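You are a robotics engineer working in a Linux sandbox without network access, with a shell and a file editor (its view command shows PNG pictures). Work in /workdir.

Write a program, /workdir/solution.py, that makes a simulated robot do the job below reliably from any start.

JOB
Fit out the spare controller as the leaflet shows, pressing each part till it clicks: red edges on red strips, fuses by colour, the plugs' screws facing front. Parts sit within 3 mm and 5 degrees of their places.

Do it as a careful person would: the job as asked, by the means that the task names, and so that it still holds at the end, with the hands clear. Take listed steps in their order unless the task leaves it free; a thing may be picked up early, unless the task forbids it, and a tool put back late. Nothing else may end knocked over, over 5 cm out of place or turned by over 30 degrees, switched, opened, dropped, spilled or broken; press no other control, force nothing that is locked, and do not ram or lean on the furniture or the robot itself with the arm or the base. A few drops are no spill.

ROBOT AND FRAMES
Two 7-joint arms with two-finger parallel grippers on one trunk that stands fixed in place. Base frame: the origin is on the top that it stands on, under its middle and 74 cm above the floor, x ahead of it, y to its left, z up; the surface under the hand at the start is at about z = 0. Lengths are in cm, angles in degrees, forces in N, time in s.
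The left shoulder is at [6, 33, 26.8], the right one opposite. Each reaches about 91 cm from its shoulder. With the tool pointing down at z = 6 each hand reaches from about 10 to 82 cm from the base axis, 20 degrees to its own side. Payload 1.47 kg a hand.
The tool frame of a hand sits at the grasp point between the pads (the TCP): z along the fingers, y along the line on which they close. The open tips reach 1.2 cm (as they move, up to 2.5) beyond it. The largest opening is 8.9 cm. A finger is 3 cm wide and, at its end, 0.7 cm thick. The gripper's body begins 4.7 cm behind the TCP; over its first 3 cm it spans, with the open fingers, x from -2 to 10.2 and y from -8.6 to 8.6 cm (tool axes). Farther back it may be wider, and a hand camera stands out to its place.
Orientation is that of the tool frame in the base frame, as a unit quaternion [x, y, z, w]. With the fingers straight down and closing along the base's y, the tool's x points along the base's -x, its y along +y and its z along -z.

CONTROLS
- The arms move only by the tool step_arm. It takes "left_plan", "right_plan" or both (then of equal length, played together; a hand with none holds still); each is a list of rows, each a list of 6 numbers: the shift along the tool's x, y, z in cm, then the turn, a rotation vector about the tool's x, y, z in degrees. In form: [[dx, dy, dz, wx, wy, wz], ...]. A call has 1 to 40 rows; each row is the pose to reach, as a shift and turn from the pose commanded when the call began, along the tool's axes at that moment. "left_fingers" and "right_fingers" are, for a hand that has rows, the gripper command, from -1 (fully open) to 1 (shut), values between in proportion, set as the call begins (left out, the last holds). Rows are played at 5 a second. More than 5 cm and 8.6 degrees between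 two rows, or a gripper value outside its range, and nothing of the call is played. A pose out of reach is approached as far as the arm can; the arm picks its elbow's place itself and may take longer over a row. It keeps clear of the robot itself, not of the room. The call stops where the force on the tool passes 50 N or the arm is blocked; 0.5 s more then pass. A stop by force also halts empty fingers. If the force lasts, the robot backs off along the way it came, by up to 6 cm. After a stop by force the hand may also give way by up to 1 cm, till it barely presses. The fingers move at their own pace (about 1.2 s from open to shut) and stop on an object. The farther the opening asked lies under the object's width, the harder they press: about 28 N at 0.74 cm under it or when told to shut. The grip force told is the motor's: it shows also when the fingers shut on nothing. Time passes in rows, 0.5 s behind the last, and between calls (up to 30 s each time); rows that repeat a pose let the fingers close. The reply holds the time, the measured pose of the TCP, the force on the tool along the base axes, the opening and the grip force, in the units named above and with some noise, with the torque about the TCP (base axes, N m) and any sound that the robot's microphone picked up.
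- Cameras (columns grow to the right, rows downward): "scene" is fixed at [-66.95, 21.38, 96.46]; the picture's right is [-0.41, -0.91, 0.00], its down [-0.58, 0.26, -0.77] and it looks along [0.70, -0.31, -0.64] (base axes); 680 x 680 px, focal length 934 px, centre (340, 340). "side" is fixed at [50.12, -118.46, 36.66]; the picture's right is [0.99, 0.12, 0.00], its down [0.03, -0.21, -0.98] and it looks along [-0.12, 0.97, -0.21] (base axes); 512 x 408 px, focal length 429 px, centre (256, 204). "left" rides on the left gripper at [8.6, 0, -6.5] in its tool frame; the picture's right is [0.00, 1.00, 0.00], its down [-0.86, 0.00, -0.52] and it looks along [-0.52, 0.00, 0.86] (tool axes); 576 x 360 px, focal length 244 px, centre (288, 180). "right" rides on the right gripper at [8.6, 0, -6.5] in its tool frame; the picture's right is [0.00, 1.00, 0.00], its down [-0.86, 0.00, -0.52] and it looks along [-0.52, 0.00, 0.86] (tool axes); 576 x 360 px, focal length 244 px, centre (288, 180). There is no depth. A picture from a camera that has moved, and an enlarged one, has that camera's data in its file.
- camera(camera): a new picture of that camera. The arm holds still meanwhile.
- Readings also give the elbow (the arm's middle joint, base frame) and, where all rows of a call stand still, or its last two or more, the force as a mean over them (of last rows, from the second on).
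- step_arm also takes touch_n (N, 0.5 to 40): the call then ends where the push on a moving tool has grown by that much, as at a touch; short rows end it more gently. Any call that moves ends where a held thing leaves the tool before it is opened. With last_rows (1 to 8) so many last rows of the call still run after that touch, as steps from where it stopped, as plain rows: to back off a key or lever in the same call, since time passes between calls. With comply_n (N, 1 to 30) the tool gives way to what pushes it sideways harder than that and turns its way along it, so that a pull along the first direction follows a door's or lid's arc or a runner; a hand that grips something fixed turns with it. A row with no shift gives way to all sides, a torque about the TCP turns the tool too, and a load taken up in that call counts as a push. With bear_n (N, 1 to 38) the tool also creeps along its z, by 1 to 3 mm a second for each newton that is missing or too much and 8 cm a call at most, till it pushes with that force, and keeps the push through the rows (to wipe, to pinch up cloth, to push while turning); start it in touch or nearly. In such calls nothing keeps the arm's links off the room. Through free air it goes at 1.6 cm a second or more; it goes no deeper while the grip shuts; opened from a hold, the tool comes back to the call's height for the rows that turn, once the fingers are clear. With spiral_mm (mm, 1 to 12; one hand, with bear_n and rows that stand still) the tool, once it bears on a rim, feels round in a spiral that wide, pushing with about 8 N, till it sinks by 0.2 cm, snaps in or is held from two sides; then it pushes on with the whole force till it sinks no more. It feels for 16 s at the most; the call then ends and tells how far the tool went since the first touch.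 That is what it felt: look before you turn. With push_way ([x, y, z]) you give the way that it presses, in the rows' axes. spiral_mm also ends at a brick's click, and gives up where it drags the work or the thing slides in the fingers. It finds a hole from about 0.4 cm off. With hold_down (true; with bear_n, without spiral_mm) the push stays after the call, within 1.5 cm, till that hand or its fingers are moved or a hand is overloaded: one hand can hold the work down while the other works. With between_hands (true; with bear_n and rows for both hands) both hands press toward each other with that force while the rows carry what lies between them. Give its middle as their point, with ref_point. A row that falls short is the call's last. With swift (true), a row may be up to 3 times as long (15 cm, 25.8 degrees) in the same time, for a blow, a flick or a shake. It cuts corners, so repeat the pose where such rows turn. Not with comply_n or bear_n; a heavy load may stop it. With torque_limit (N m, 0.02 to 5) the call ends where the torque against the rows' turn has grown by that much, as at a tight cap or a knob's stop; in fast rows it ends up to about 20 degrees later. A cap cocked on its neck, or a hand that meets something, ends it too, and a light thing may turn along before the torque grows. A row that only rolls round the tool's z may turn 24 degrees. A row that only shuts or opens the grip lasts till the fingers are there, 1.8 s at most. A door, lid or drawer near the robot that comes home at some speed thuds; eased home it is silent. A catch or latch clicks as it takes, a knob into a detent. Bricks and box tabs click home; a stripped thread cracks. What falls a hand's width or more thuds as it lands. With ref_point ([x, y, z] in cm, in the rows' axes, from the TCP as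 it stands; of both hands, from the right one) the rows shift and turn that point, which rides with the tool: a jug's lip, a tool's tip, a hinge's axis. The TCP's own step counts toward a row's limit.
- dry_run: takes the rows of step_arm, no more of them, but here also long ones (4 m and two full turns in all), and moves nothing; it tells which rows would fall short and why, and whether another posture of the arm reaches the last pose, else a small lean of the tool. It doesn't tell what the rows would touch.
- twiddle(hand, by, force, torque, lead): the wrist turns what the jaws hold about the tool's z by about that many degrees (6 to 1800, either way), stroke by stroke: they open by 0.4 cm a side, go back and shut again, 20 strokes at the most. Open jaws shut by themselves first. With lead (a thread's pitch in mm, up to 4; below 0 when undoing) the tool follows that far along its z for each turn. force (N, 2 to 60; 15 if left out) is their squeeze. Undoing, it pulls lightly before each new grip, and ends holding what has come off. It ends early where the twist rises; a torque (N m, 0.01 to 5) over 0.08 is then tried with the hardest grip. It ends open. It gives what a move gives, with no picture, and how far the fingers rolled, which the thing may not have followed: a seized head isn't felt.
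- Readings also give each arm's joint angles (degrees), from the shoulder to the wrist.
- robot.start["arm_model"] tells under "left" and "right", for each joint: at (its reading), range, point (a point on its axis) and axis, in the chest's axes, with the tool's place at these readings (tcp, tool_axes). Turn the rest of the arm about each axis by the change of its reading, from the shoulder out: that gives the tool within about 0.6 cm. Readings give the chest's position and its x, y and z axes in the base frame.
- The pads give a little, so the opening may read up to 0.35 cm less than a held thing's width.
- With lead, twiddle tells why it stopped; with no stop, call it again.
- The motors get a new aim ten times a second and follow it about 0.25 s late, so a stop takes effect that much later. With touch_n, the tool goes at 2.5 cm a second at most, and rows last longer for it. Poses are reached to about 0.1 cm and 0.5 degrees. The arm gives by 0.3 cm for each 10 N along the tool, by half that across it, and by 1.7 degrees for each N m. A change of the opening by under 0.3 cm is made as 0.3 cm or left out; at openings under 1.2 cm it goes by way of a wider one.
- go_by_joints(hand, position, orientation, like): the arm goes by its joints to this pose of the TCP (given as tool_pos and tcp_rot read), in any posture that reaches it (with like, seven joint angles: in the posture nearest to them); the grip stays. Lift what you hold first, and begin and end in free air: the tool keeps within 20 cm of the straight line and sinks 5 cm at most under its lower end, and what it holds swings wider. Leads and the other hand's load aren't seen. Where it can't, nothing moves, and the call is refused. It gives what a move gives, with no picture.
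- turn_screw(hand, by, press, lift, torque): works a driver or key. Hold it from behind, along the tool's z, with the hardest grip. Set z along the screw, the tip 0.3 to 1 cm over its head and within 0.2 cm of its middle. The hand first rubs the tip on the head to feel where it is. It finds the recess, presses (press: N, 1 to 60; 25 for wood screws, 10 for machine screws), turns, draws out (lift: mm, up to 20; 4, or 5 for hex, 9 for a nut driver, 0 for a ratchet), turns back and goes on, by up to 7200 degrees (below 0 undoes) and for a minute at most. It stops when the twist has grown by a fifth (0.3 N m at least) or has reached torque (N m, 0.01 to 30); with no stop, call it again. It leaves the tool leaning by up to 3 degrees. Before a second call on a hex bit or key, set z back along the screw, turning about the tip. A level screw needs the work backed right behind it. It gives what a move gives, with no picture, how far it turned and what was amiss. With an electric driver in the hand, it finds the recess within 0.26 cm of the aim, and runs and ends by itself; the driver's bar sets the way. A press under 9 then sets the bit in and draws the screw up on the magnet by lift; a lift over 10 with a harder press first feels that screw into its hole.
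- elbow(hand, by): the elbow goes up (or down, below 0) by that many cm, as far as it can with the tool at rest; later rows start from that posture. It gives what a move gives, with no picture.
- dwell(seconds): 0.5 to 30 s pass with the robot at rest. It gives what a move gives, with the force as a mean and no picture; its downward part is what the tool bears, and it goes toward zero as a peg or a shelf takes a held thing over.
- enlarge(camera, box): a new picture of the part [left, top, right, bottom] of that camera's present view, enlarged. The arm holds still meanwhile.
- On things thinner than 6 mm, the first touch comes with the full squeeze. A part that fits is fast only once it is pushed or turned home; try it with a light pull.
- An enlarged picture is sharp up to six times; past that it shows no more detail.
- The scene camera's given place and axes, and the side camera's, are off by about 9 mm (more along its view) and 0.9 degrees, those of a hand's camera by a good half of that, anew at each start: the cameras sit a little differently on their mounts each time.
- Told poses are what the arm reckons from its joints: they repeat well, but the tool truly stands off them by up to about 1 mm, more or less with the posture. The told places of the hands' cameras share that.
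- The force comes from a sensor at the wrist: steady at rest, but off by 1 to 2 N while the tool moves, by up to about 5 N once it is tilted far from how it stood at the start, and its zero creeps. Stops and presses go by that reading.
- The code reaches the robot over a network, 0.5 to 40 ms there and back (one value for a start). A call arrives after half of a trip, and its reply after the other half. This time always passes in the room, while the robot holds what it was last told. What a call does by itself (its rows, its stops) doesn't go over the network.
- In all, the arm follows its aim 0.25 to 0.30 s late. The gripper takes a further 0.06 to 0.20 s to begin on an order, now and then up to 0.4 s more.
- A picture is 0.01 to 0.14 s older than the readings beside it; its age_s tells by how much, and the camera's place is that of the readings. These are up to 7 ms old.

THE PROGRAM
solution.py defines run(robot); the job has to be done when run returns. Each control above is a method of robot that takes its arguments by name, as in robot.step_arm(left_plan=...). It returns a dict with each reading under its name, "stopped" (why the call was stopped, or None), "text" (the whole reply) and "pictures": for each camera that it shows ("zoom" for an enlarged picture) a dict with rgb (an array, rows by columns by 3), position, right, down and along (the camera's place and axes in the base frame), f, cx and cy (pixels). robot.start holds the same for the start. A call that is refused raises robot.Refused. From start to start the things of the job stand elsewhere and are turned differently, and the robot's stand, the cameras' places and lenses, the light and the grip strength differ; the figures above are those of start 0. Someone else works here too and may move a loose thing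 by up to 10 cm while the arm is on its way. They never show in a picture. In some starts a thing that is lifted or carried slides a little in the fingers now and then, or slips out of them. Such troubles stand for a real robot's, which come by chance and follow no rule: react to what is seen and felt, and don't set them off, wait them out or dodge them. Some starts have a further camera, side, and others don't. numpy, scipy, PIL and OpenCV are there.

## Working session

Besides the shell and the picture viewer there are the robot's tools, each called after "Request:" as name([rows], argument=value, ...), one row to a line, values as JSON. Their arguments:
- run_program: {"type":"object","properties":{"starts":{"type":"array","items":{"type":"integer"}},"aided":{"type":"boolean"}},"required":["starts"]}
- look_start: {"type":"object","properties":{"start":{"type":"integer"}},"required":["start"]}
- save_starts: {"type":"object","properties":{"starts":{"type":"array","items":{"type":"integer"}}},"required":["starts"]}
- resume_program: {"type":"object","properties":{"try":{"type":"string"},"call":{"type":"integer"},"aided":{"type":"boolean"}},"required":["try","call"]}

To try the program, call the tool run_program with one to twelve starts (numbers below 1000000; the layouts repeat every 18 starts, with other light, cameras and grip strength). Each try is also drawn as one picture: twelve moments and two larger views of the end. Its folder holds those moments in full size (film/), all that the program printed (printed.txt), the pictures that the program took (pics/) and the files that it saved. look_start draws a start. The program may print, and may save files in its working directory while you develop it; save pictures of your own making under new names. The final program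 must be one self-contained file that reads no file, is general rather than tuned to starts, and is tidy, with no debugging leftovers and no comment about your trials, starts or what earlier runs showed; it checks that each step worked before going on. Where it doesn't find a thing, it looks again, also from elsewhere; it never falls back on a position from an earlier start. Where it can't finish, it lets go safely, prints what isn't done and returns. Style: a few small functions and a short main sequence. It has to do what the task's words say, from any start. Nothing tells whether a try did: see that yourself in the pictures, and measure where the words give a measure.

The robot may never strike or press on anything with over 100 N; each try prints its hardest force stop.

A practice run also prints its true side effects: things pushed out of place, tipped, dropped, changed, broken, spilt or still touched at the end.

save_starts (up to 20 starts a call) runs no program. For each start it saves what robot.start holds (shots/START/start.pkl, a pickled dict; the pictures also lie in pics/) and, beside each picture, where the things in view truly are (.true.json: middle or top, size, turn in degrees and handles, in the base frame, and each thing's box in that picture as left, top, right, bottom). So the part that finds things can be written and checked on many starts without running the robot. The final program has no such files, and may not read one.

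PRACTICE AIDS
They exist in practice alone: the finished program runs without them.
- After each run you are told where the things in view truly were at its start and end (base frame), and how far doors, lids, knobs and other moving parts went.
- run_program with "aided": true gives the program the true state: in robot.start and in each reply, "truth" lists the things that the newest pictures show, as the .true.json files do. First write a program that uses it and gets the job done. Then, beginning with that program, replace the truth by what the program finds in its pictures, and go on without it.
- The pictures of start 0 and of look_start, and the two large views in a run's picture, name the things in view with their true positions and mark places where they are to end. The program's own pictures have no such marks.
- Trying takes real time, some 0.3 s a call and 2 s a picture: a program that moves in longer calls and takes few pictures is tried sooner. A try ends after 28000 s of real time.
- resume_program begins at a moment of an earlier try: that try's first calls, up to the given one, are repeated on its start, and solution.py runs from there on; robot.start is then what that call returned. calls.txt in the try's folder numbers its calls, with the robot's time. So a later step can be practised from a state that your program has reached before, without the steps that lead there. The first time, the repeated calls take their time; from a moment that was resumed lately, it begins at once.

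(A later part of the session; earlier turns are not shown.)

```bash
cd /workdir && cat src/c_arm.py
```

```text
# ---------------------------------------------------------------- arms

LIFT = 7            # how far above a grip the hand arrives and leaves


class Chain:
    """Kinematics of one arm, for many postures at once."""

    def __init__(self, model, chest):
        self.at, self.axis = np.array(model["at"]), np.array(model["axis"])
        self.low, self.high = np.array(model["range"]).T
        self.low[1] = -75                   # leaning back further, the arm may change its posture unasked
        self.hand = np.sign(self.axis[0, 2])    # the arms are mirror images
        self.point = np.array(model["point"]) + chest
        self.tool = shift(*np.add(model["tcp"], chest))
        self.tool[:3, :3] = Rotation.from_matrix(np.transpose(model["tool_axes"])).as_matrix()

    def forward(self, postures):
        """The tool poses, and the points and axes of the joints."""
        turns = (np.atleast_2d(postures) - self.at)[:, :, None] * self.axis
        spin = Rotation.from_rotvec(turns.reshape(-1, 3), degrees=True).as_matrix().reshape(-1, 7, 3, 3)
        links = np.tile(np.eye(4), (len(spin), 7, 1, 1))
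        links[..., :3, :3], links[..., :3, 3] = spin, self.point - np.einsum("njab,jb->nja", spin, self.point)
        for joint in range(1, 7):
            links[:, joint] = links[:, joint - 1] @ links[:, joint]
        points, axes = (np.einsum("njab,jb->nja", links[..., :3, :3], v) for v in (self.point, self.axis))
        return links[:, 6] @ self.tool, points + links[..., :3, 3], axes

    def solve(self, goals, postures, relax=1.0, steps=30):
        """Damped least squares; while `relax` acts, the joints drift off their ends and the elbow keeps its swing."""
        q = np.array(postures, float)
        swing = q[:, 2].copy()
        for step in range(steps):
            tool, points, axes = self.forward(q)
            spin = Rotation.from_matrix(goals[..., :3, :3] @ tool[:, :3, :3].transpose(0, 2, 1)).as_rotvec()
            error = np.c_[(goals[..., :3, 3] - tool[:, :3, 3]) / 30, spin][..., None]
            jt = np.concatenate([np.cross(axes, tool[:, None, :3, 3] - points) / 30, axes], 2)
            j = jt.transpose(0, 2, 1)
            pull = .6 * (np.clip(q, self.low + 25, self.high - 25) - q) + np.outer(swing - q[:, 2], np.eye(7)[2]) * .1
            pull = np.radians(pull)[..., None] * relax * (step < steps - 5)
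            move = (pull + jt @ np.linalg.solve(j @ jt + 1e-3 * np.eye(6), error - j @ pull))[..., 0]
            q += np.degrees(move) / np.maximum(1, 2 * abs(move).max(1))[:, None]
            q[:, ::2] = (q[:, ::2] + 180) % 360 - 180 if relax else q[:, ::2]
            q[:, 1::2] = np.clip(q, self.low, self.high)[:, 1::2]
        return q, (norm(error[..., 0], axis=1) < 2e-3) & (self.leeway(q).min(1) > (7 if relax else 2))

    def leeway(self, postures):
        return np.minimum(postures - self.low, self.high - postures)

    def postures(self, goals):
        """Postures that reach the goals, and the number of the goal that each one reaches."""
        shapes = np.array([(0, 0, 0, 110, 0, 80, 0), (0, 0, 0, 110, 75, 50, 0), (-40, -20, 45, 150, 35, 50, 0),
                           (-75, -15, 65, 160, -148, -35, 0), (-75, 15, 80, 155, 148, -30, 0)])
        shapes = np.vstack([shapes, shapes[1:] * [-1, 1, -1, 1, -1, 1, 1]])
        seeds = np.vstack([shapes + self.hand * heading(goal[:3, 3] - self.point[0]) * np.eye(7)[0] for goal in goals])
        index = np.repeat(np.arange(len(goals)), len(shapes))
        rolls = (inv(self.forward(seeds)[0]) @ np.array(goals)[index])[:, :2, :2]
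        seeds[:, 6] = self.hand * np.degrees(np.arctan2(rolls[:, 1, 0] - rolls[:, 0, 1], rolls[:, 0, 0] + rolls[:, 1, 1]))
        q, solved = self.solve(np.array(goals)[index], seeds)
        return q[solved], index[solved]

    def balls(self, postures):
        """Tool poses, and centres and radii of balls that cover the arm from the shoulder to the wrist."""
        tool, p, axes = self.forward(postures)
        spans = [(0, 2, (.2, .45, .7, .9), 7.5), (3, 4, (.15, .3, .45), 7.5), (3, 4, (.6, .8, 1), 6), (4, 6, (.35,), 6)]
        balls = [(p[:, joint] + side * reach * axes[:, joint], radius) for joint, reach, radius in ((1, 5, 7), (3, 7, 7)) for side in BOTH]
        balls += [(p[:, a] + t * (p[:, b] - p[:, a]), radius) for a, b, ts, radius in spans for t in ts]
        balls += [(p[:, 6] - 8 * tool[:, :3, 2], 5.5)]
        return tool, np.stack([centre for centre, _ in balls], 1), np.array([radius for _, radius in balls])


class Arm:
    """One arm with its gripper and camera."""

    def __init__(self, cell, side):
        self.cell, self.side = cell, side
        self.chain = Chain(cell.state["arm_model"][side], cell.state["chest position"])
        self.base = self.chain.point[0] * [1, 1, 0]
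        self.target = self.pose     # the pose last commanded, from which rows count
        self.mount = np.eye(4)      # how the camera sits off its told place
        self.balance = None         # gains that take out the camera's colour cast
        self.part = None            # what the fingers hold ...
        self.held = None            # ... and its pose in the tool frame

    def read(self, name):
        return np.array(self.cell.state[f"{self.side}_{name}"])

    @property
    def other(self):
        return next(arm for arm in self.cell.arms if arm is not self)

    @property
    def joints(self):
        return self.read("joint angles")

    @property
    def opening(self):
        return float(self.read("opening"))

    @property
    def pose(self):
        pose = shift(*self.read("tool_pos"))
        pose[:3, :3] = Rotation.from_quat(self.read("tcp_rot")).as_matrix()
        return pose

    def clearance(self, postures, obstacles, other=None, opening=None):
        """For each posture, the least distance to the obstacles, the arms' bases and the other arm (in posture `other`)."""
        tool, centres, radii = self.chain.balls(postures)
        shape = [PALM.skin(4), finger_model(opening or self.opening).skin(3.5)]
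        if self.part:
            shape.append(carry(self.held, self.part.model.hull.skin(3)))
        points = np.concatenate([carry(tool, np.vstack(shape)), centres], 1)
        pad = np.r_[np.zeros(points.shape[1] - len(radii)), radii]
        gaps = [model.distance(carry(inv(pose), points)) - pad for model, pose in obstacles]
        for arm in self.cell.arms:
            column = norm(points - np.clip(points, arm.base, arm.chain.point[0]), axis=-1) - 5.3 - pad
            gaps.append(column if arm is not self else np.delete(column, np.s_[-len(radii):-5], 1))
        gaps += [np.delete(norm(points - centres[:, [k]], axis=-1) - 6 - pad, np.s_[-len(radii):-2], 1) for k in (0, 1, 4, 5)]
        if other is not False:
            tool, centres, radii = self.other.chain.balls(self.other.joints if other is None else other)
            gaps += [norm(points - centres[:, [k]], axis=-1) - radius - pad for k, radius in enumerate(radii)]
            gaps += [model.distance(carry(inv(tool), points)) - pad for model in (PALM, finger_model(self.other.opening))]
        return np.min([gap.min(1) for gap in gaps], 0)

    def route(self, goal):
        """Postures to pass on a clear way to the goal posture, or None."""
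        start, obstacles = self.joints, self.cell.obstacles()
        ends = self.clearance([start, goal], obstacles) - .3

        def clear(a, b):
            steps = np.linspace(a, b, int(abs(b - a).max() / 4) + 3)
            margin = np.min([end + abs(steps - q).max(1) / 15 for end, q in zip(ends, (start, goal))], 0)
            return (self.clearance(steps, obstacles) > np.minimum(margin, 2)).all()

        if clear(start, goal):
            return [goal]
        spread = np.random.default_rng(0).normal(size=(240, 7)) * np.linspace(.2, 1.4, 240)[:, None]
        middles = start + np.resize([.5, .2, .8], 240)[:, None] * (goal - start)
        vias = np.clip(middles + spread * [35, 25, 15, 25, 25, 30, 50], self.chain.low + 15, self.chain.high - 15)
        vias = vias[self.clearance(vias, obstacles) > 3]
        firsts, lasts = [], []
        for via in vias[np.argsort(norm(vias - start, axis=1) + norm(vias - goal, axis=1))][:60]:
            there, on = clear(start, via), clear(via, goal)
            if there and on:
                return [via, goal]
            firsts, lasts = firsts + [via] * int(there), lasts + [via] * int(on)
        return next(([a, b, goal] for a in firsts[:6] for b in lasts[:6] if clear(a, b)), None)

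    def swing(self, posture):
        """Goes straight to a posture by the joints, in halves where the tool's way bows much. False if it ends elsewhere."""
        start = self.joints
        tools = self.chain.forward(np.linspace(start, posture, 9))[0]
        if norm((tools - np.linspace(tools[0], tools[-1], 9))[:, :3, 3], axis=1).max() < 6:
            try:
                reply = self.cell.call("go_by_joints", hand=self.side, position=tools[-1, :3, 3].tolist(), like=posture.tolist(),
                                       orientation=Rotation.from_matrix(tools[-1, :3, :3]).as_quat().tolist())
                self.target = self.pose if reply["stopped"] else tools[-1]
                self.cell.check_hold(reply)
                if reply["stopped"]:
                    raise Trouble(f"the {self.side} arm met something on its way")
                miss, lean = self.joints - posture, np.radians(posture[1])
                miss[[0, 2]] = miss[0] + miss[2] * np.cos(lean), miss[2] * np.sin(lean)     # these joints line up at no lean
                if abs(miss).max() > 25: dev.P('FLIP', self.side, start, posture, self.joints)  # dev
                return abs(miss).max() < 30
            except self.cell.robot.Refused:
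                dev.P('REFUSED', self.side, start, posture)  # dev
                if abs(posture - start).max() < 12:
                    return False
        return self.swing((start + posture) / 2) and self.swing(posture)

    def travel(self, posture):
        """Goes to a posture by a clear way. False if it can't."""
        for _ in range(3):
            vias = self.route(posture)
            if vias is None:
                break
            if all(self.swing(via) for via in vias):
                return True
        return False

    def strain(self, postures):
        """How cramped postures are."""
        ends = np.maximum(0, 25 - self.chain.leeway(postures)).sum(1)
        return (abs(postures[:, 2]) + np.maximum(0, abs(postures[:, 4]) - 90) + ends * 3) / 70

    def options(self, goals, costs=0, margin=1.5, other=None, opening=None):
        """The clear ways to stand at the goals, as (cost, number of the goal, posture), the cheapest first."""
        q, index = self.chain.postures(goals)
        if not len(q):
            return []
        room = self.clearance(q, self.cell.obstacles(), other, opening)
        cost = self.strain(q) + abs(q - self.joints).max(1) / 150 + np.resize(costs, len(goals))[index] + np.maximum(0, 3 - room) / 4
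        cost += self.cell.random.random(len(q)) * self.cell.setbacks
        return [(cost[k], index[k], q[k]) for k in np.argsort(cost) if room[k] > margin]

    def can_advance(self, posture, goal, opening):
        """Whether the tool can go on from a posture to a goal close by."""
        q, solved = self.chain.solve(goal, [posture], relax=0, steps=8)
        return solved[0] and self.clearance(q, self.cell.tall, False, opening)[0] > (.4 if self.cell.setbacks < 2 else 0)

    def park(self, other=None):
        """Goes high up and near its own base, well clear of the other arm (in posture `other`). False if it can't."""
        now, shapes = self.joints, ((-48, 128, 100), (-42, 100, 120), (-35, 60, 80))
        spots = np.array([(bearing, lean, 0, elbow, 0, wrist, np.clip(now[6], -90, 90))
                          for lean, elbow, wrist in shapes for bearing in (-15, -45, 15, 0, 40, -80, -120)])
        room, away = self.clearance(spots, self.cell.obstacles(), other), abs(spots - now).max(1)
        cost = np.where(away < 3, -9, np.arange(len(spots)) * .13 + away / 100) + np.maximum(0, 10 - room) / 3
        return any(away[k] < 3 or self.travel(spots[k]) for k in np.argsort(cost + 99 * (room < .8))[:8] if room[k] > .8)

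    def go(self, posture):
        """Sends the other arm out of the way and goes to a posture. False if it can't."""
        return (self.other.park(posture) or self.park() and self.other.park(posture)) and self.travel(posture)

    def step(self, rows, **options):
        reply = self.cell.call("step_arm", **{self.side + "_plan": np.array(rows, float).tolist()}, **options)
        goal = self.target @ twist(rows[-1])
        lag = untwist(inv(goal) @ self.pose)
        if "bear_n" in options or norm(lag[:2]) > .25 or norm(lag[3:]) > 1.5:
            self.target = self.pose
        else:
            self.target = goal @ shift(0, 0, lag[2] * bool(reply["stopped"] or abs(lag[2]) > .25))
        self.cell.check_hold(reply)
        return reply

    def move(self, goal, pace=2.5, **options):
        """Moves the tool in a straight line, by `pace` cm a row at the most. False if it doesn't get there."""
        way = untwist(inv(self.target) @ goal)
        count = int(np.clip(np.ceil(max(norm(way[:3]) / pace, norm(way[3:]) / 7)), 1, 39))
        reply = self.step([way * min(1, (k + 1) / count) for k in range(count + 1)], **options)
        return not reply["stopped"] and norm((goal - self.pose)[:3, 3]) < .3

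    def line_up(self, goal):
        """Moves to a pose in free air, and nudges the tool till its sticky joints have it there."""
        self.move(goal)
        for _ in range(4):
            miss = (goal - self.pose)[:3, 3]
            if norm(miss[:2]) > .035:
                self.move(shift(*miss * .8) @ self.target)
        self.target = self.pose

    def fingers(self, opening):
        self.step([[0] * 6], **{self.side + "_fingers": float(np.clip(1 - 2 * opening / FULL_OPENING, -1, 1))})

    def rise(self, height=LIFT):
        self.move(shift(0, 0, height) @ self.target, pace=1.5)

    def enlarged(self, middle, share):
        """An enlarged picture of a share of the view's width; its middle is given in shares of the view, too."""
        frame, half = np.array(self.cell.start["pictures"][self.side]["rgb"].shape[1::-1]), np.clip(share, 1 / 6, 1) / 2
        middle = np.clip(middle, half, 1 - half)
        corners = np.r_[(middle - half) * frame, (middle + half) * frame].round().astype(int).tolist()
        return View(self.cell.call("enlarge", camera=self.side, box=corners)["pictures"]["zoom"], self)

    def picture(self, target=None, width=None):
        """A picture from this hand; with a target, enlarged to show `width` cm round it."""
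        if target is None:
            return View(self.cell.call("camera", camera=self.side)["pictures"][self.side], self)
        lens = self.cell.start["pictures"][self.side]
        x, y, depth = carry(inv(self.pose @ CAMERA @ self.mount), np.array(target, float))
        scale = lens["f"] / depth / np.array(lens["rgb"].shape[1::-1])
        return self.enlarged(.5 + scale * [x, y], width * scale[1])

    def aim(self, target, distance, elevations, bearings=range(0, 360, 30), rolls=(0,), drawback=lambda camera: 0):
        """Points the camera at a target. A bearing is the way it looks, seen from above; the first elevation is preferred.

        `drawback` adds to the cost of a camera's pose. False if the hand can't get there.
        """
        angles = list(itertools.product(elevations, bearings, rolls))
        cameras = [shift(*target) @ turn("z", bearing + 90) @ turn("x", 90 + elevation) @ shift(0, 0, -distance) @ turn("z", roll)
                   for elevation, bearing, roll in angles]
        costs = [abs(angle[0] - elevations[0]) / 8 + drawback(camera) for angle, camera in zip(angles, cameras)]
        return any(self.travel(posture) for _, _, posture in self.options(cameras @ inv(CAMERA @ self.mount), costs)[:8])
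```

```bash
cd /workdir && cat src/d_vision.py src/e_cell.py
```

```text
# ---------------------------------------------------------------- fitting models to pictures

def tone(rgb):
    """Brightness and two hues, on a log scale so that shade changes little but the first."""
    r, g, b = np.moveaxis(np.log(np.asarray(rgb, np.float32) + 12), -1, 0)
    return np.stack([(r + g + b) / 6, (r - b) * .7, g - (r + b) / 2], -1)


def colour_table():
    """How unlike (0 to 1) every RGB value is to each colour, allowing for shade and glare."""
    tones = tone(np.stack(np.meshgrid(*[np.arange(2, 256, 4)] * 3, indexing="ij"), -1))
    table = np.ones((len(PALETTE), 64, 64, 64), np.float32)
    for unlike, (name, rgb) in zip(table, PALETTE.items()):
        shades = (.55, .75, 1, 1.25) if name == "white" else (.3, .42, .55, .75, 1, 1.25)
        for shade, glare in itertools.product(shades, (0, 15) if name == "table" else (0, 15, 35, 65, 110)):
            miss = np.square((tones - tone(np.multiply(rgb, shade) + glare)) / np.float32([.2, .22, .17])).sum(-1)
            np.minimum(unlike, miss + glare / 250, out=unlike)
    return table


UNLIKE = colour_table()
LEAST_UNLIKE = UNLIKE.min(0)


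class View:
    """A picture from a hand's camera, balanced so that the bench has its usual hue."""

    def __init__(self, picture, arm):
        self.arm, self.posture, self.other_posture = arm, arm.joints, arm.other.joints
        self.tool = arm.pose  # dev
        self.rgb, self.f = picture["rgb"], picture["f"]
        self.centre = np.array([picture["cx"], picture["cy"]]) - .5
        self.size = np.array(self.rgb.shape[1::-1])
        smooth = cv2.GaussianBlur(self.rgb.astype(np.float32), (0, 0), .7)
        if arm.balance is None:
            bench = (abs(tone(smooth) - tone(PALETTE["table"])) < [.5, .22, .13]).all(-1)
            arm.balance = PALETTE["table"] / np.median(smooth[bench], 0) if bench.any() else np.ones(3)
        self.tone = tone(smooth * arm.balance)
        self.levels = np.minimum(smooth * arm.balance / 4, 63).astype(np.uint8)
        self.told = shift(*picture["position"])
        self.told[:3, :3] = Rotation.from_matrix(np.transpose([picture[k] for k in ("right", "down", "along")])).as_matrix()

    @property
    def pose(self):
        return self.told @ self.arm.mount

    def pixels(self, points):
        """Where points given in the camera's frame show."""
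        return points[..., :2] / np.maximum(points[..., 2:], .1) * self.f + self.centre

    def project(self, points):
        return self.pixels(carry(inv(self.pose), np.asarray(points, float)))

    def rays(self, pixels):
        return np.c_[(pixels - self.centre) / self.f, np.ones(len(pixels))]

    def ground(self, pixels, height=0):
        """The points at a height that pixels show."""
        rays, origin = self.rays(pixels) @ self.pose[:3, :3].T, self.pose[:3, 3]
        return origin + rays * (height - origin[2]) / np.minimum(rays[:, 2:], -.05)

    def unlike(self, colour):
        return UNLIKE[COLOURS.index(colour)][tuple(np.moveaxis(self.levels, -1, 0))]

    def bench(self):
        """Where the bare bench shows."""
        off = self.tone - tone(PALETTE["table"])
        wooden = (off[..., 0] > -.42) & (off[..., 0] < .25) & (off[..., 1] > -.14) & (off[..., 1] < .2) & (abs(off[..., 2]) < .1)
        return ndimage.binary_opening(wooden, np.ones((3, 3)), border_value=1)

    def mask(self, colour):
        """Where a colour shows."""
        mask = self.unlike(colour) < np.minimum(.8, LEAST_UNLIKE[tuple(np.moveaxis(self.levels, -1, 0))] + .08)
        if colour not in ("black", "white"):
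            mask &= norm(self.tone[..., 1:], axis=-1) > .55 * norm(tone(PALETTE[colour])[1:])
        return mask & ~self.bench

    def everywhere(self, height):
        """For each pixel, the point at a height that it shows."""
        return self.ground(np.indices(self.size[::-1])[::-1].reshape(2, -1).T, height).reshape(*self.size[::-1], 3)

    def changes(self, earlier):
        """Where the picture shows a thing that an earlier one from about the same place does not."""
        source = earlier.project(self.everywhere(2)).astype(np.float32)
        before = cv2.remap(earlier.tone, source, None, cv2.INTER_LINEAR, borderMode=cv2.BORDER_REPLICATE)
        offset = cv2.phaseCorrelate(self.tone[..., 1].copy(), before[..., 1].copy(), cv2.createHanningWindow(self.size, cv2.CV_32F))[0]
        before = ndimage.shift(before, (-offset[1], -offset[0], 0), order=1, mode="nearest")
        change = np.maximum(self.tone - cv2.dilate(before, None), cv2.erode(before, None) - self.tone).max(-1)
        changed = ndimage.binary_closing(cv2.blur(change, (3, 3)) > .07, np.ones((3, 3))) & ~self.bench
        return ndimage.binary_opening(changed, np.ones((5, 5)))

    def blank(self, mask):
        """Makes a part of the picture count as bare bench."""
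        self.levels[mask] = np.array(PALETTE["table"]) // 4

    def lookup(self, mask, points):
        """What a mask of the picture holds where points show; False for those out of view."""
        pixels = self.project(points).reshape(len(points), -1, 2).astype(np.float32)
        return cv2.remap(np.uint8(mask), pixels, None, cv2.INTER_NEAREST).reshape(np.shape(points)[:-1]) > 0

    def likeness(self, pixels):
        """For each colour, how much more (up to 1) pixels look like it than like the bench."""
        levels = cv2.remap(self.levels, pixels.astype(np.float32), None, cv2.INTER_NEAREST)
        unlike = UNLIKE[:, levels[..., 0], levels[..., 1], levels[..., 2]]
        return (unlike[0] - unlike) * ((pixels >= 0) & (pixels < self.size - 1)).all(-1)


def cast(scene, rays):
    """Depth, colour and normal of what rays meet in a scene of (model, pose in the camera's frame)."""
    depth, colour, normal = np.full(len(rays), 1e3), np.zeros(len(rays), int), np.zeros((len(rays), 3))
    every = np.arange(len(rays))
    for model, pose in scene:
        origin, slopes = inv(pose)[:3, 3], (1 / (rays @ pose[:3, :3] + 1e-9)).astype(np.float32).T[:, :, None]
        low, high = ((side - origin).astype(np.float32).T[:, None] * slopes for side in (model.low, model.high))
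        entries = np.minimum(low, high)
        entry = entries.max(0)
        entry[(entry > np.maximum(low, high).min(0)) | (entry < 0)] = 2e3
        first = entry.argmin(1)
        hit = entry[every, first] < depth
        depth[hit], colour[hit] = entry[every, first][hit], model.colour[first[hit]]
        normal[hit] = pose[:3, :3].T[entries[:, every, first].argmax(0)[hit]]
    return depth, colour, normal


def hidden(scene, camera, points):
    """The share of the points that a scene of (model, pose) hides from a camera."""
    points = carry(inv(camera), points)
    return (cast([(model, inv(camera) @ pose) for model, pose in scene], points / points[:, 2:])[0] < points[:, 2]).mean()


def shaded(view, colour, normal):
    """The tone expected of faces with these colours and normals."""
    light = np.where(colour > 0, .55 + .45 * abs(normal @ view.told[2, :3]), .8)
    return tone(np.array(list(PALETTE.values()), float)[colour] * light[:, None])


def outline(view, model, pose, others, spacing):
    """Visible points on a model's edges, with their pixels, the edges' normals and the expected contrast."""
    step = spacing * norm(carry(pose, model.middle)) / view.f
    points, axes = [], []
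    for low, size in zip(model.low, model.high - model.low):
        for axis, (a, b) in itertools.product(range(3), itertools.product((0, 1), repeat=2)):
            count = int(size[axis] / step + .6) * (size.min() > .02)      # a label adds colour only
            along = np.outer((np.arange(count) + .5) / max(count, 1), np.eye(3)[axis])
            points.append(low + (np.roll([0, a, b], axis) + along) * size)
            axes += [axis] * count
    points = np.vstack(points)
    seen = carry(pose, points)
    pixels = view.pixels(seen)
    across = (view.pixels(seen + .01 * pose[:3, :3].T[axes]) - pixels)[:, ::-1] * [1, -1]
    inside = (seen[:, 2] > 1) & (pixels > 4).all(1) & (pixels < view.size - 5).all(1)
    points, seen, pixels, across = points[inside], seen[inside], pixels[inside], across[inside]
    across /= norm(across, axis=1)[:, None] + 1e-9
    one, two = (cast([(model, pose), *others], view.rays(pixels + side * .25 * across)) for side in BOTH)
    differ = one[1] != two[1]
    visible = abs(np.minimum(one[0], two[0]) - seen[:, 2]) < .04 + seen[:, 2] / view.f
    visible &= differ | (abs((one[2] * two[2]).sum(1)) < .9)
    contrast = (shaded(view, *two[1:]) - shaded(view, *one[1:])) * differ[:, None]
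    return points[visible], pixels[visible], across[visible], contrast[visible]


def snap(view, pixels, across, contrast, radius):
    """The picture's edges next to the expected ones, and how distinct they are. A wide search looks at coarse edges only."""
    scale = max(1, radius / 6)
    tones = cv2.GaussianBlur(view.tone, (0, 0), .7 * scale) if scale > 1 else view.tone
    steps = np.arange(-radius - scale, radius + 1.1 * scale, scale / 2)
    lines = pixels[:, None] + steps[:, None] * across[:, None]
    profile = sum(cv2.remap(tones, np.float32(lines + side * across[:, None, ::-1] * [1, -1]), None, cv2.INTER_LINEAR,
                            borderMode=cv2.BORDER_REPLICATE) for side in (-1.5, 0, 1.5)) / 3
    slope, steps, strength = profile[:, 2:] - profile[:, :-2], steps[2:-2], norm(contrast, axis=1)[:, None]
    slope = np.where(strength > .15, (slope * contrast[:, None]).sum(2) / (strength + 1e-9), norm(slope, axis=2) * (scale == 1))
    peaks = slope[:, 1:-1] * (slope[:, 1:-1] >= slope[:, 2:]) * (slope[:, 1:-1] > slope[:, :-2])
    best, every = (peaks * np.exp(-(steps / radius) ** 2)).argmax(1), np.arange(len(pixels))
    a, b, c = (slope[every, best + k] for k in range(3))
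    offset = steps[best] + scale / 4 * np.clip((a - c) / (a - 2 * b + c - 1e-9), -1, 1)
    return pixels + offset[:, None] * across, np.clip(b / .08 / scale ** .5, 0, 1) * (peaks[every, best] > .015)


def fit(sights, spread, radii=(12, 6, 3, 3), spacing=7):
    """Finds the values for which models best meet the edges in pictures.

    sights(values) lists (view, model, its pose in the camera's frame, other such models and poses).
    The values are expected near zero, within `spread`. Also returns each sight's share of edges met.
    """
    values, prior = np.zeros(len(spread)), np.diag(1 / np.square(spread))
    for radius in radii:
        edges = []
        for view, model, pose, others in sights(values):
            points, pixels, across, contrast = outline(view, model, pose, others, spacing)
            found, weight = snap(view, pixels, across, contrast, radius) if len(points) else (pixels, np.zeros(0))
            edges.append((points, across, found, weight))

        def misses(at):
            return np.concatenate([((view.pixels(carry(pose, points)) - found) * across).sum(1)
                                   for (view, _, pose, _), (points, across, found, _) in zip(sights(at), edges)])

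        miss, weight = misses(values), np.concatenate([edge[3] for edge in edges])
        slopes = np.transpose([(misses(values + 1e-4 * unit) - miss) / 1e-4 for unit in np.eye(len(values))])
        change = np.zeros(len(values))
        for _ in range(8):
            trust = weight / (1 + ((miss + slopes @ change) / (radius / 4)) ** 2) / (2 * radius)
            change = -np.linalg.solve(slopes.T @ (slopes * trust[:, None]) + prior, slopes.T @ (trust * miss) + prior @ values)
        values = values + change
    met = np.split(weight * (abs(miss + slopes @ change) < 1.3), np.cumsum([len(edge[0]) for edge in edges])[:-1])
    return values, np.array([share.sum() / (len(share) + 5) for share in met])


def lattice(view, model, point, count, fineness):
    """A square of pixels round a point, `fineness` of them across the model, and the area (cm2) of each."""
    step = norm(model.size) / fineness
    offsets = np.stack(np.meshgrid(row(count, 1), row(count, 1)), -1)
    return view.project(point) + offsets * step * view.f / max(carry(inv(view.pose), point)[2], 1), step ** 2


def resemblance(view, model, pose, others=()):
    """The area that has the colours of a model in this pose, less the area that is bare bench; and the whole area."""
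    pixels, area = lattice(view, model, carry(pose, model.middle), 72, 64)
    rays, eye = view.rays(pixels.reshape(-1, 2)), inv(view.pose)
    depth, colour, _ = cast([(model, eye @ pose)], rays)
    shown = depth < cast([(other, eye @ place) for other, place in others], rays)[0]
    return view.likeness(pixels).reshape(len(COLOURS), -1)[colour[shown], shown].sum() * area, shown.sum() * area


def guesses(view, model, rest, spot, count):
    """The likeliest poses of a model that lies near a spot in a given way, turned any way about the vertical."""
    found, eye = [], inv(view.pose)
    middle = carry(shift(*spot[:2], 0) @ rest, model.middle)
    wide, narrow = (lattice(view, model, middle, size, 28)[0] for size in (55, 31))
    windows = np.lib.stride_tricks.sliding_window_view(view.likeness(wide), (25, 25), (1, 2))
    for angle in range(0, 360, 10):
        pose = shift(*spot[:2], 0) @ turn("z", angle) @ rest
        colour = cast([(model, eye @ pose)], view.rays(narrow.reshape(-1, 2)))[1].reshape(31, 31)
        score = windows[(colour[colour > 0], *np.nonzero(colour))].sum(0)
        down, right = np.unravel_index(score.argmax(), score.shape)
        found.append((score.max(), shift(*view.ground(wide[None, down + 15, right + 15], middle[2])[0] - middle) @ pose))
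    best = []
    for _, pose in sorted(found, key=lambda guess: -guess[0]):
        if len(best) < count and all(norm(untwist(inv(pose) @ other)[3:]) > 45 for other in best):
            best.append(pose)
    return best


def settle(views, model, pose, spread, others=(), radii=(14, 7, 3, 3)):
    """Fits a model's pose to pictures, within `spread` along and about the base's axes. Also returns the share of edges met.

    All but the first picture may be a little out of place.
    """
    pivot = shift(*carry(pose, model.middle))

    def moved(values):
        return pivot @ twist(values[:6]) @ inv(pivot) @ pose

    def sights(values):
        eyes = [inv(view.pose) @ shift(*error) for view, error in zip(views, np.r_[0, 0, 0, values[6:]].reshape(-1, 3))]
        return [(view, model, eye @ moved(values), [(other, eye @ place) for other, place in others]) for view, eye in zip(views, eyes)]

    values, shares = fit(sights, np.r_[spread, np.full(3 * len(views) - 3, .08)], radii)
    return moved(values), shares.mean()


def facing(views, model, pose, others):
    """How much better (cm2) the colours of a model agree with pictures as it is than when turned half round."""
    def agreement(view, guess):
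        return resemblance(view, model, settle([view], model, guess, [.1, .1, .1, 2, 2, 2], others, (7, 3))[0], others)[0]

    return sum(agreement(view, pose) - agreement(view, pose @ turn("z", 180)) for view in views)
# ---------------------------------------------------------------- the bench

Sighting = collections.namedtuple("Sighting", "colour place area")
BENCH = np.moveaxis(np.mgrid[0:70, -60:60, 0:1][..., 0], 0, -1).astype(float)


class Cell:
    """The robot and what it knows of the bench."""

    def __init__(self, robot):
        self.robot, self.start, self.state = robot, robot.start, dict(robot.start)
        self.arms = [Arm(self, side) for side in ("left", "right")]
        self.parts = part_list()
        self.board = None                   # the controller's pose
        self.tall = [(MAST, np.eye(4))]     # tall things, as (model, pose)
        self.room = None                    # for each point of BENCH, how far round it the bench lay bare
        self.reference = None               # a picture of the controller from before the present part was handled
        self.sightings = []                 # patches that may be parts
        self.clicked = False                # whether the present part was heard to click
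        self.setbacks = 0                   # failed attempts at the present part; they make the plans vary
        self.random = np.random.default_rng(0)

    def call(self, name, **arguments):
        reply = getattr(self.robot, name)(**arguments)
        self.state.update(reply)
        self.clicked |= any(line.startswith("heard") and ("snap" in line or "click" in line) for line in reply["text"].splitlines())
        dev.trace(name, arguments, reply)  # dev
        return reply

    def check_hold(self, reply):
        for arm in self.arms:
            if arm.part and (arm.opening < .15 or f"({arm.side} hand): the held thing left" in reply["text"]):
                part, arm.part = arm.part, None
                self.expect(part, arm.pose[:3, 3])
                raise Trouble(f"the {part.name} slipped out of the fingers")

    def assembly(self):
        """The controller and the parts fitted so far, as (model, pose)."""
        return [(CONTROLLER, self.board)] + [(part.model, self.board @ part.seats[0]) for part in self.parts if part.fitted]

    def obstacles(self):
        """What a travelling arm keeps clear of."""
        fitted = [(model.hull, pose) for model, pose in self.assembly()[-2:]] if self.board is not None else []
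        return [(LITTER, np.eye(4)), *self.tall, *fitted]

    def floor(self, margin=0):
        """A function that gives the height of the bench or the assembly under points, with all boxes widened by a margin."""
        corners = np.vstack([carry(inv(self.board) @ pose, model.corners) for model, pose in self.assembly()]).reshape(-1, 8, 3)
        low, high = corners.min(1) - margin, corners.max(1) + [margin, margin, 0]

        def height(points):
            x, y, _ = carry(inv(self.board), points).T[..., None]
            return (high[:, 2] * ((x > low[:, 0]) & (x < high[:, 0]) & (y > low[:, 1]) & (y < high[:, 1]))).max(1)

        return height

    def off_controller(self, place):
        """How far a place lies beside the controller."""
        return CONTROLLER.distance(carry(inv(self.board), np.r_[place[:2], 1]))

    def expect(self, part, place):
        self.sightings.append(Sighting(part.colour, np.r_[place[:2], 1], part.area))

    def forget(self, place, reach=2):
        self.sightings = [sighting for sighting in self.sightings if norm((sighting.place - place)[:2]) > reach]
```

```bash
cd /workdir && cat src/f_survey.py src/g_finding.py
```

```text
# ---------------------------------------------------------------- looking the bench over

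LOOKOUTS = [("right", 28, -30), ("left", 26, 14), ("right", 48, -26), ("left", 30, -6), ("right", 28, -48), ("left", 24, 30)]


def bare(views, points):
    """Which of the points on the bench lie bare in any of the pictures."""
    return np.any([view.lookup(ndimage.binary_opening(view.bench, np.ones((9, 9))), points) for view in views], 0)


class Relief:
    """The wall and the leaflets that lean toward it, charted in the controller's frame from where they hide the bench."""

    CORNER, CELLS = np.array([-110, -40, 0]), (220, 110, 45)

    def __init__(self, cell, views):
        ground = carry(cell.board, np.moveaxis(np.indices((*self.CELLS[:2], 1))[..., 0], 0, -1) + self.CORNER)
        regions = ndimage.label(bare(views, ground))[0]
        bench = regions == 1 + np.bincount(regions.ravel())[1:].argmax()
        wall = np.flatnonzero(bench.sum(0) > 8).max()
        off_bases = np.all([norm(ground - arm.base, axis=-1) > 14 for arm in cell.arms], 0)
        hidden = ndimage.binary_opening(~bench & off_bases, np.ones((8, 8)))
        hidden[:, :9 - self.CORNER[1]] = False
        height = hidden * ndimage.maximum_filter1d(np.minimum((hidden.cumsum(1) + 1) * LEAFLET_SLOPE, LEAFLET_HEIGHT), 11, 0)
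        height[:, wall + 1:] = np.inf
        self.bare, self.height = bench, height  # dev
        self.field = ndimage.distance_transform_edt(np.arange(self.CELLS[2]) >= height[..., None]) - .5

    def distance(self, points):
        return ndimage.map_coordinates(self.field, (points - self.CORNER).reshape(-1, 3).T, order=1, mode="nearest").reshape(points.shape[:-1])


def patches(view, colour):
    """The patches of a colour that have bare bench round them."""
    _, _, stats, middles = cv2.connectedComponentsWithStats(cv2.morphologyEx(np.uint8(view.mask(colour)), cv2.MORPH_CLOSE, np.ones((5, 5))))
    circle = np.array([turn("z", angle)[:3, 0] for angle in range(0, 360, 15)])
    for (*corner, width, height, count), place in zip(stats[1:], view.ground(middles[1:], 1)):
        scale = carry(inv(view.pose), place)[2] / view.f
        whole = min(corner) > 0 and (np.add(corner, (width, height)) < view.size).all()
        ring = place + circle * (2.5 + scale * max(width, height) / 2)
        if whole and .25 < count * scale ** 2 < 120 and view.lookup(view.bench, ring).mean() > .3:
            yield Sighting(colour, place, count * scale ** 2)


def vacant(view, place):
    """Whether a picture shows nothing but bench at a place."""
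    return view.lookup(view.bench, place + np.array(list(itertools.product(row(5, .5), row(5, .5), [0])))).all()


def candidates(cell, view, colour):
    """The patches of a colour that are no part of the controller or a tall thing. The white bridge may stand astride the controller."""
    known = cell.tall + cell.assembly()[:colour != "white"]
    return [patch for patch in patches(view, colour) if cell.off_controller(patch.place) < 58
            and min(model.distance(carry(inv(pose), patch.place)) for model, pose in known) > .3]


def note(cell, view):
    """Brings the sightings up to date with a picture."""
    cell.sightings = [old for old in cell.sightings if not vacant(view, old.place)]
    for colour in sorted({part.colour for part in cell.parts if not part.fitted}):
        cell.sightings += candidates(cell, view, colour)


def look_out(cell, side, x, y):
    """Pictures from high above a spot: the whole view, and its quarters enlarged. No pictures if the hand can't get there."""
    arm = cell.arms[side == "right"]
    if cell.board is not None:
        arm.other.park()
    if not arm.aim((x, y, 0), 50, (90, 80, 70)):
        dev.P('lookout', side, x, y, 'no way')  # dev
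        return []
    views = [arm.picture()] + [arm.enlarged(middle, .55) for middle in itertools.product((0, 1), repeat=2)]
    [dev.keep(view, 'survey') for view in views]  # dev
    return views


def spot_controller(view):
    """The controller's pose, if the picture shows it."""
    cool = (view.tone[..., 1] < -.15) | (view.tone[..., 2] > .25)
    _, _, stats, middles = cv2.connectedComponentsWithStats(cv2.morphologyEx(np.uint8(cool), cv2.MORPH_CLOSE, np.ones((9, 9))))
    fits = [settle([view], CONTROLLER, guess, [1, 1, .1, .3, .3, 8], radii=(8, 5, 3, 3))
            for blob in 1 + np.argsort(-stats[1:, cv2.CC_STAT_AREA])[:2]
            for guess in guesses(view, CONTROLLER, np.eye(4), view.ground(middles[[blob]], PCB_TOP)[0], 2)]
    pose, share = max(fits, key=lambda result: result[1], default=(None, 0))
    return pose if share > .45 else None


def calibrate(cell):
    """Finds how the hands' cameras are mounted, and the controller's exact pose, from pictures all round it."""
    seen = []
    for arm in cell.arms:
        arm.other.park()
        outward = heading(cell.board[:3, 3] - arm.chain.point[0])
        for elevations, bearings in (((50, 60), (-100, -80, -60)), ((80, 70), (-130, -110, -90, -70)), ((55, 65), (0, 20, -20)),
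                                     ((80, 70), (130, 110, 90, 70)), ((50, 60), (100, 80, 60))):
            if not arm.aim(cell.board[:3, 3], 22, elevations, outward + np.array(bearings)):
                continue
            view = arm.picture(cell.board[:3, 3], 20)
            dev.keep(view, 'calib')  # dev
            offset = guesses(view, CONTROLLER, np.eye(4), cell.board[:3, 3], 1)[0] - cell.board
            pose, share = settle([view], CONTROLLER, shift(*offset[:3, 3]) @ cell.board, [1, 1, 1, 2, 2, 2], radii=(24, 14, 8, 4, 3, 3))
            dev.P('calib', arm.side, untwist(pose), share, cell.state['time'])  # dev
            if share > .45:
                seen.append((cell.arms.index(arm), view.told, inv(view.pose) @ pose))
    if min(sum(hand == k for hand, _, _ in seen) for k in (0, 1)) < 2:
        raise Trouble("the controller can't be seen well enough")

    def misses(values):
        *mounts, board = values.reshape(3, 6)
        errors = [untwist(inv(cell.board @ twist(board)) @ told @ twist(mounts[hand]) @ pose) for hand, told, pose in seen]
        return np.r_[np.ravel(errors / np.repeat([.05, .12], 3)), values / ([.5, .5, 1.5, .6, .6, .6] * 2 + [9, 9, .04, .06, .06, 9])]

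    *mounts, board = least_squares(misses, np.zeros(18), loss="soft_l1", f_scale=2).x.reshape(3, 6)
    dev.P('resid', misses(np.r_[np.ravel(mounts), board])[:-18].reshape(-1, 6) * np.repeat([.05, .12], 3), mounts)  # dev
    cell.board = cell.board @ twist(board)
    dev.P('board', untwist(cell.board))  # dev
    for arm, mount in zip(cell.arms, mounts):
        arm.mount = twist(mount)


def survey(cell):
    """Finds the controller and the tall things, calibrates the cameras and notes where parts may lie."""
    for arm in cell.arms:
        arm.rise(max(0, LEAFLET_HEIGHT + 13 - arm.pose[2, 3]))
    cell.tall[1:] = [(Model(box("white", 135, 0, 200, 300, 0, LEAFLET_HEIGHT)), np.eye(4))]
    lookouts, views, board = list(LOOKOUTS), [], None
    while board is None or len(lookouts) > 4:
        if not lookouts:
            raise Trouble("the controller is nowhere in view")
        latest = look_out(cell, *lookouts.pop(0))
        board = spot_controller(latest[0]) if latest and board is None else board
        views += latest
    cell.board = board
    cell.tall[1] = Relief(cell, views), cell.board
    calibrate(cell)
    for lookout in lookouts:
        views += look_out(cell, *lookout)
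    cell.tall[1] = Relief(cell, views), cell.board
    cell.room = ndimage.distance_transform_edt(bare(views, BENCH))
    for view in views:
        note(cell, view)
# ---------------------------------------------------------------- finding a part

FAR_LOOKOUTS = [("right", 55, -45), ("left", 50, 15), ("right", 12, -12), ("left", 12, 12), ("right", 15, -62), ("left", 20, 55)]


def landed(view, model, pose, floor):
    """The pose slid along the line of sight till the model rests on what is under it."""
    for _ in range(2):
        points, sight = carry(pose, model.skin(norm(model.size) / 12)), carry(pose, model.middle) - view.pose[:3, 3]
        pose = shift(*sight / sight[2] * np.percentile(floor(points) - points[:, 2], 97)) @ pose
    return pose


def tumbled_guesses(view, model, spot):
    """Likely poses of a model that may lie at any tilt near a spot."""
    turns = [turn("x", np.degrees(np.arccos(up))) @ turn("z", 137.5 * k) for k, up in enumerate(row(60, 2 / 60))]
    turns += [turn("x", angle) for angle in (0, 90, 180, 270)] + [turn("y", angle) for angle in (90, 270)]
    floor = view.arm.cell.floor(-.05)
    return [landed(view, model, guess, floor) for turned in turns
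            for guess in guesses(view, model, shift(0, 0, spot[2] - 1) @ model.lying(turned), spot, 2)]


def recognise(views, part, spot, any_tilt=False):
    """The part's likeliest pose near a spot, as (how much speaks for it, quality from 0 to 1, pose). Fitted parts don't count."""
    model, cell, results = part.model, views[0].arm.cell, [(0, 0, np.eye(4))]
    others = cell.assembly()
    twins = [carry(cell.board @ twin.seats[0], twin.model.middle) for twin in cell.parts if twin.fitted and twin.colour == part.colour]
    if any_tilt:
        tries, spread = tumbled_guesses(views[0], model, spot), [.3, .3, .3, 10, 10, 10]
    else:
        tries, spread = [guess for rest in part.rests for guess in guesses(views[0], model, rest, spot, 4)], [.3, .3, .1, 2, 2, 8]

    def colours(pose):
        return np.sum([resemblance(view, model, pose, others) for view in views], 0)

    for guess in sorted(tries, key=lambda guess: -colours(guess)[0])[:24]:
        pose, share = settle(views, model, guess, spread, others, (20, 14, 7, 5, 3, 3)[not any_tilt:])
        alike, area = colours(pose)
        dev.P('  guess', part.name, untwist(pose).round(1), 'share %.2f alike %.2f of %.2f' % (share, alike, area))  # dev
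        if all(norm((carry(pose, model.middle) - twin)[:2]) > .9 for twin in twins):
            results.append((share ** 2 * alike, share * np.clip(alike / (area + .1) / .3, 0, 1), pose))
    evidence, quality, pose = max(results, key=lambda result: result[0])
    if quality and len(part.seats) == 1 and facing(views, model, pose, others) < 0:
        pose = settle(views, model, pose @ turn("z", 180), spread, others)[0]
    return evidence, quality, pose


def close_views(arm, part, spot):
    """Enlarged pictures of a spot: from where the hand is and, if it can get there, from another side."""
    width, first = 1.5 + 1.5 * norm(part.model.size), (arm.pose @ CAMERA)[:3, 2]
    views, around = [arm.picture(spot, width)], spot + np.array(list(itertools.product(BOTH / 2, BOTH / 2, (-.3, .3))))

    def drawback(camera):
        return 40 * max(0, camera[:3, 2] @ first - .89) + 4 * hidden(arm.cell.assembly(), camera, around)

    if arm.aim(spot, 24, (52, 60, 44), drawback=drawback):
        views.append(arm.picture(spot, width))
    [dev.keep(view, 'part', part=part.name, spot=spot, second=k) for k, view in enumerate(views)]  # dev
    return views


def look_at(cell, spot, distance):
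    """Brings one hand's camera over a spot, and returns that arm."""
    for arm in sorted(cell.arms, key=lambda arm: abs(norm(spot - arm.base) - 40)):
        arm.other.park()
        arm.fingers(FULL_OPENING)
        if arm.aim(spot, distance, (85, 75, 62, 50)):
            return arm
    return None


def inspect(cell, part, spot):
    """The part's pose and a test for clutter round it, if it lies on the bench at the spot; otherwise None."""
    cell.forget(spot)
    arm = look_at(cell, spot, 24)
    if arm is None:
        return None
    overview = arm.picture(spot, 20 + part.model.size[0])
    dev.keep(overview, 'wide', part=part.name, spot=spot)  # dev
    note(cell, overview)
    near = [patch for patch in candidates(cell, overview, part.colour) if norm(patch.place - spot) < 2.5]
    if near:
        spot = max(near, key=lambda patch: patch.area).place
    elif vacant(overview, spot) or cell.off_controller(spot) < 0 and part.colour != "white":
        return None
    views = close_views(arm, part, spot)
    rivals = {other.area: other for other in reversed(cell.parts) if other.colour == part.colour and not other.fitted}
    for any_tilt in (False, True)[:1 + (cell.setbacks > 1 and bool(near))]:
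        (_, quality, pose), best = max(((recognise(views, rival, spot, any_tilt), rival) for rival in rivals.values()), key=lambda pair: pair[0][0])
        dev.P('inspect', arm.side, spot.round(1), best.name, 'quality %.2f' % quality, 't=%.0f' % cell.state['time'], any_tilt)  # dev
        if quality > .42:
            return (pose, clutter(overview, part, pose)) if best.area == part.area else None
    return None


def take_reference(cell):
    """Pictures the controller from above, so that a part that falls on it can be told from the rest."""
    arm = look_at(cell, cell.board[:3, 3], 27)
    cell.reference = arm and arm.picture(cell.board[:3, 3], 24)
    arm and dev.keep(cell.reference, 'ref')  # dev


def search_controller(cell, part):
    """The part's pose and a test for clutter round it, if it has come to lie on or against the controller; otherwise None."""
    arm = cell.reference.arm
    arm.fingers(FULL_OPENING)
    if not arm.go(cell.reference.posture):
        return None
    arm.other.travel(cell.reference.other_posture)      # so that its shadow falls as it did
    overview = arm.picture(cell.board[:3, 3], 24)
    dev.keep(overview, 'again', part=part.name)  # dev
    changed = overview.changes(cell.reference)
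    _, _, stats, middles = cv2.connectedComponentsWithStats(np.uint8(changed))
    spots, areas = overview.ground(middles[1:], 2.2), stats[1:, cv2.CC_STAT_AREA] * (25 / overview.f) ** 2
    strays = [spots[k] for k in np.argsort(-areas) if areas[k] > .7 and cell.off_controller(spots[k]) < 1.5]
    dev.P('strays', np.round(strays, 1).tolist(), areas[areas > .3].round(1))  # dev
    for spot in strays[:2]:
        if arm.go(overview.posture):
            views = close_views(arm, part, spot)
            views[0].blank(~overview.lookup(ndimage.binary_dilation(changed, iterations=3), views[0].everywhere(2.2)))
            _, quality, pose = recognise(views, part, spot, any_tilt=True)
            dev.P('stray', untwist(pose).round(1), 'quality %.2f' % quality)  # dev
            if quality > .33:
                return pose, clutter(overview, part, pose)
    return None


def locate(cell, part):
    """Inspects the sightings of the part's colour, the likeliest first; looks the bench over again when they run out."""
    if part.left_at is not None:
        pose, part.left_at = part.left_at, None
        return pose, lambda points: False
    found = search_controller(cell, part) if cell.setbacks and cell.reference else None
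    lookouts, passed = LOOKOUTS + FAR_LOOKOUTS, []
    while not found:
        ranked = sorted(((abs(np.log(area / part.area)) + norm(place - cell.board[:3, 3]) / 60, *place)
                         for colour, place, area in cell.sightings
                         if colour == part.colour and all(norm(place - spot) > 2 for spot in passed)))
        if ranked and ranked[0][0] < (2.2 if len(lookouts) > len(FAR_LOOKOUTS) else 3) and len(passed) < 30:
            passed.append(np.array(ranked[0][1:]))
            found = inspect(cell, part, passed[-1])
        elif lookouts:
            for view in look_out(cell, *lookouts.pop(0)):
                note(cell, view)
        else:
            raise Trouble(f"the {part.name} is nowhere to be found")
    return found


def clutter(view, part, pose):
    """A test whether any of some points may lie in a thing other than the part and the assembly."""
    known = np.zeros(view.bench.shape, np.uint8)
    pieces = np.vstack([carry(place, model.corners) for model, place in view.arm.cell.assembly()]).reshape(-1, 8, 3)
    for corners in (carry(pose, part.model.corners), *pieces):
        cv2.fillConvexPoly(known, cv2.convexHull(view.project(corners).astype(np.int32)), 1)
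    shade = view.unlike("table") < np.minimum(.9, view.unlike("black") - .3)
    things, white = ~view.bench & ~shade & (cv2.dilate(known, np.ones((9, 9))) == 0), view.mask("white")
    in_holder = carry(pose, part.model.corners)[:, 2].min() > .3
    white_height = 1.3 if in_holder else 4.4 if view.arm.cell.setbacks < 2 else 3.8
    layers = [(ndimage.binary_opening(things & mask, np.ones((3, 3))), height) for mask, height in ((~white, 2.6), (white, white_height))]
    return lambda points: any((view.lookup(mask, points) & (points[:, 2] < height)).any() for mask, height in layers)
```

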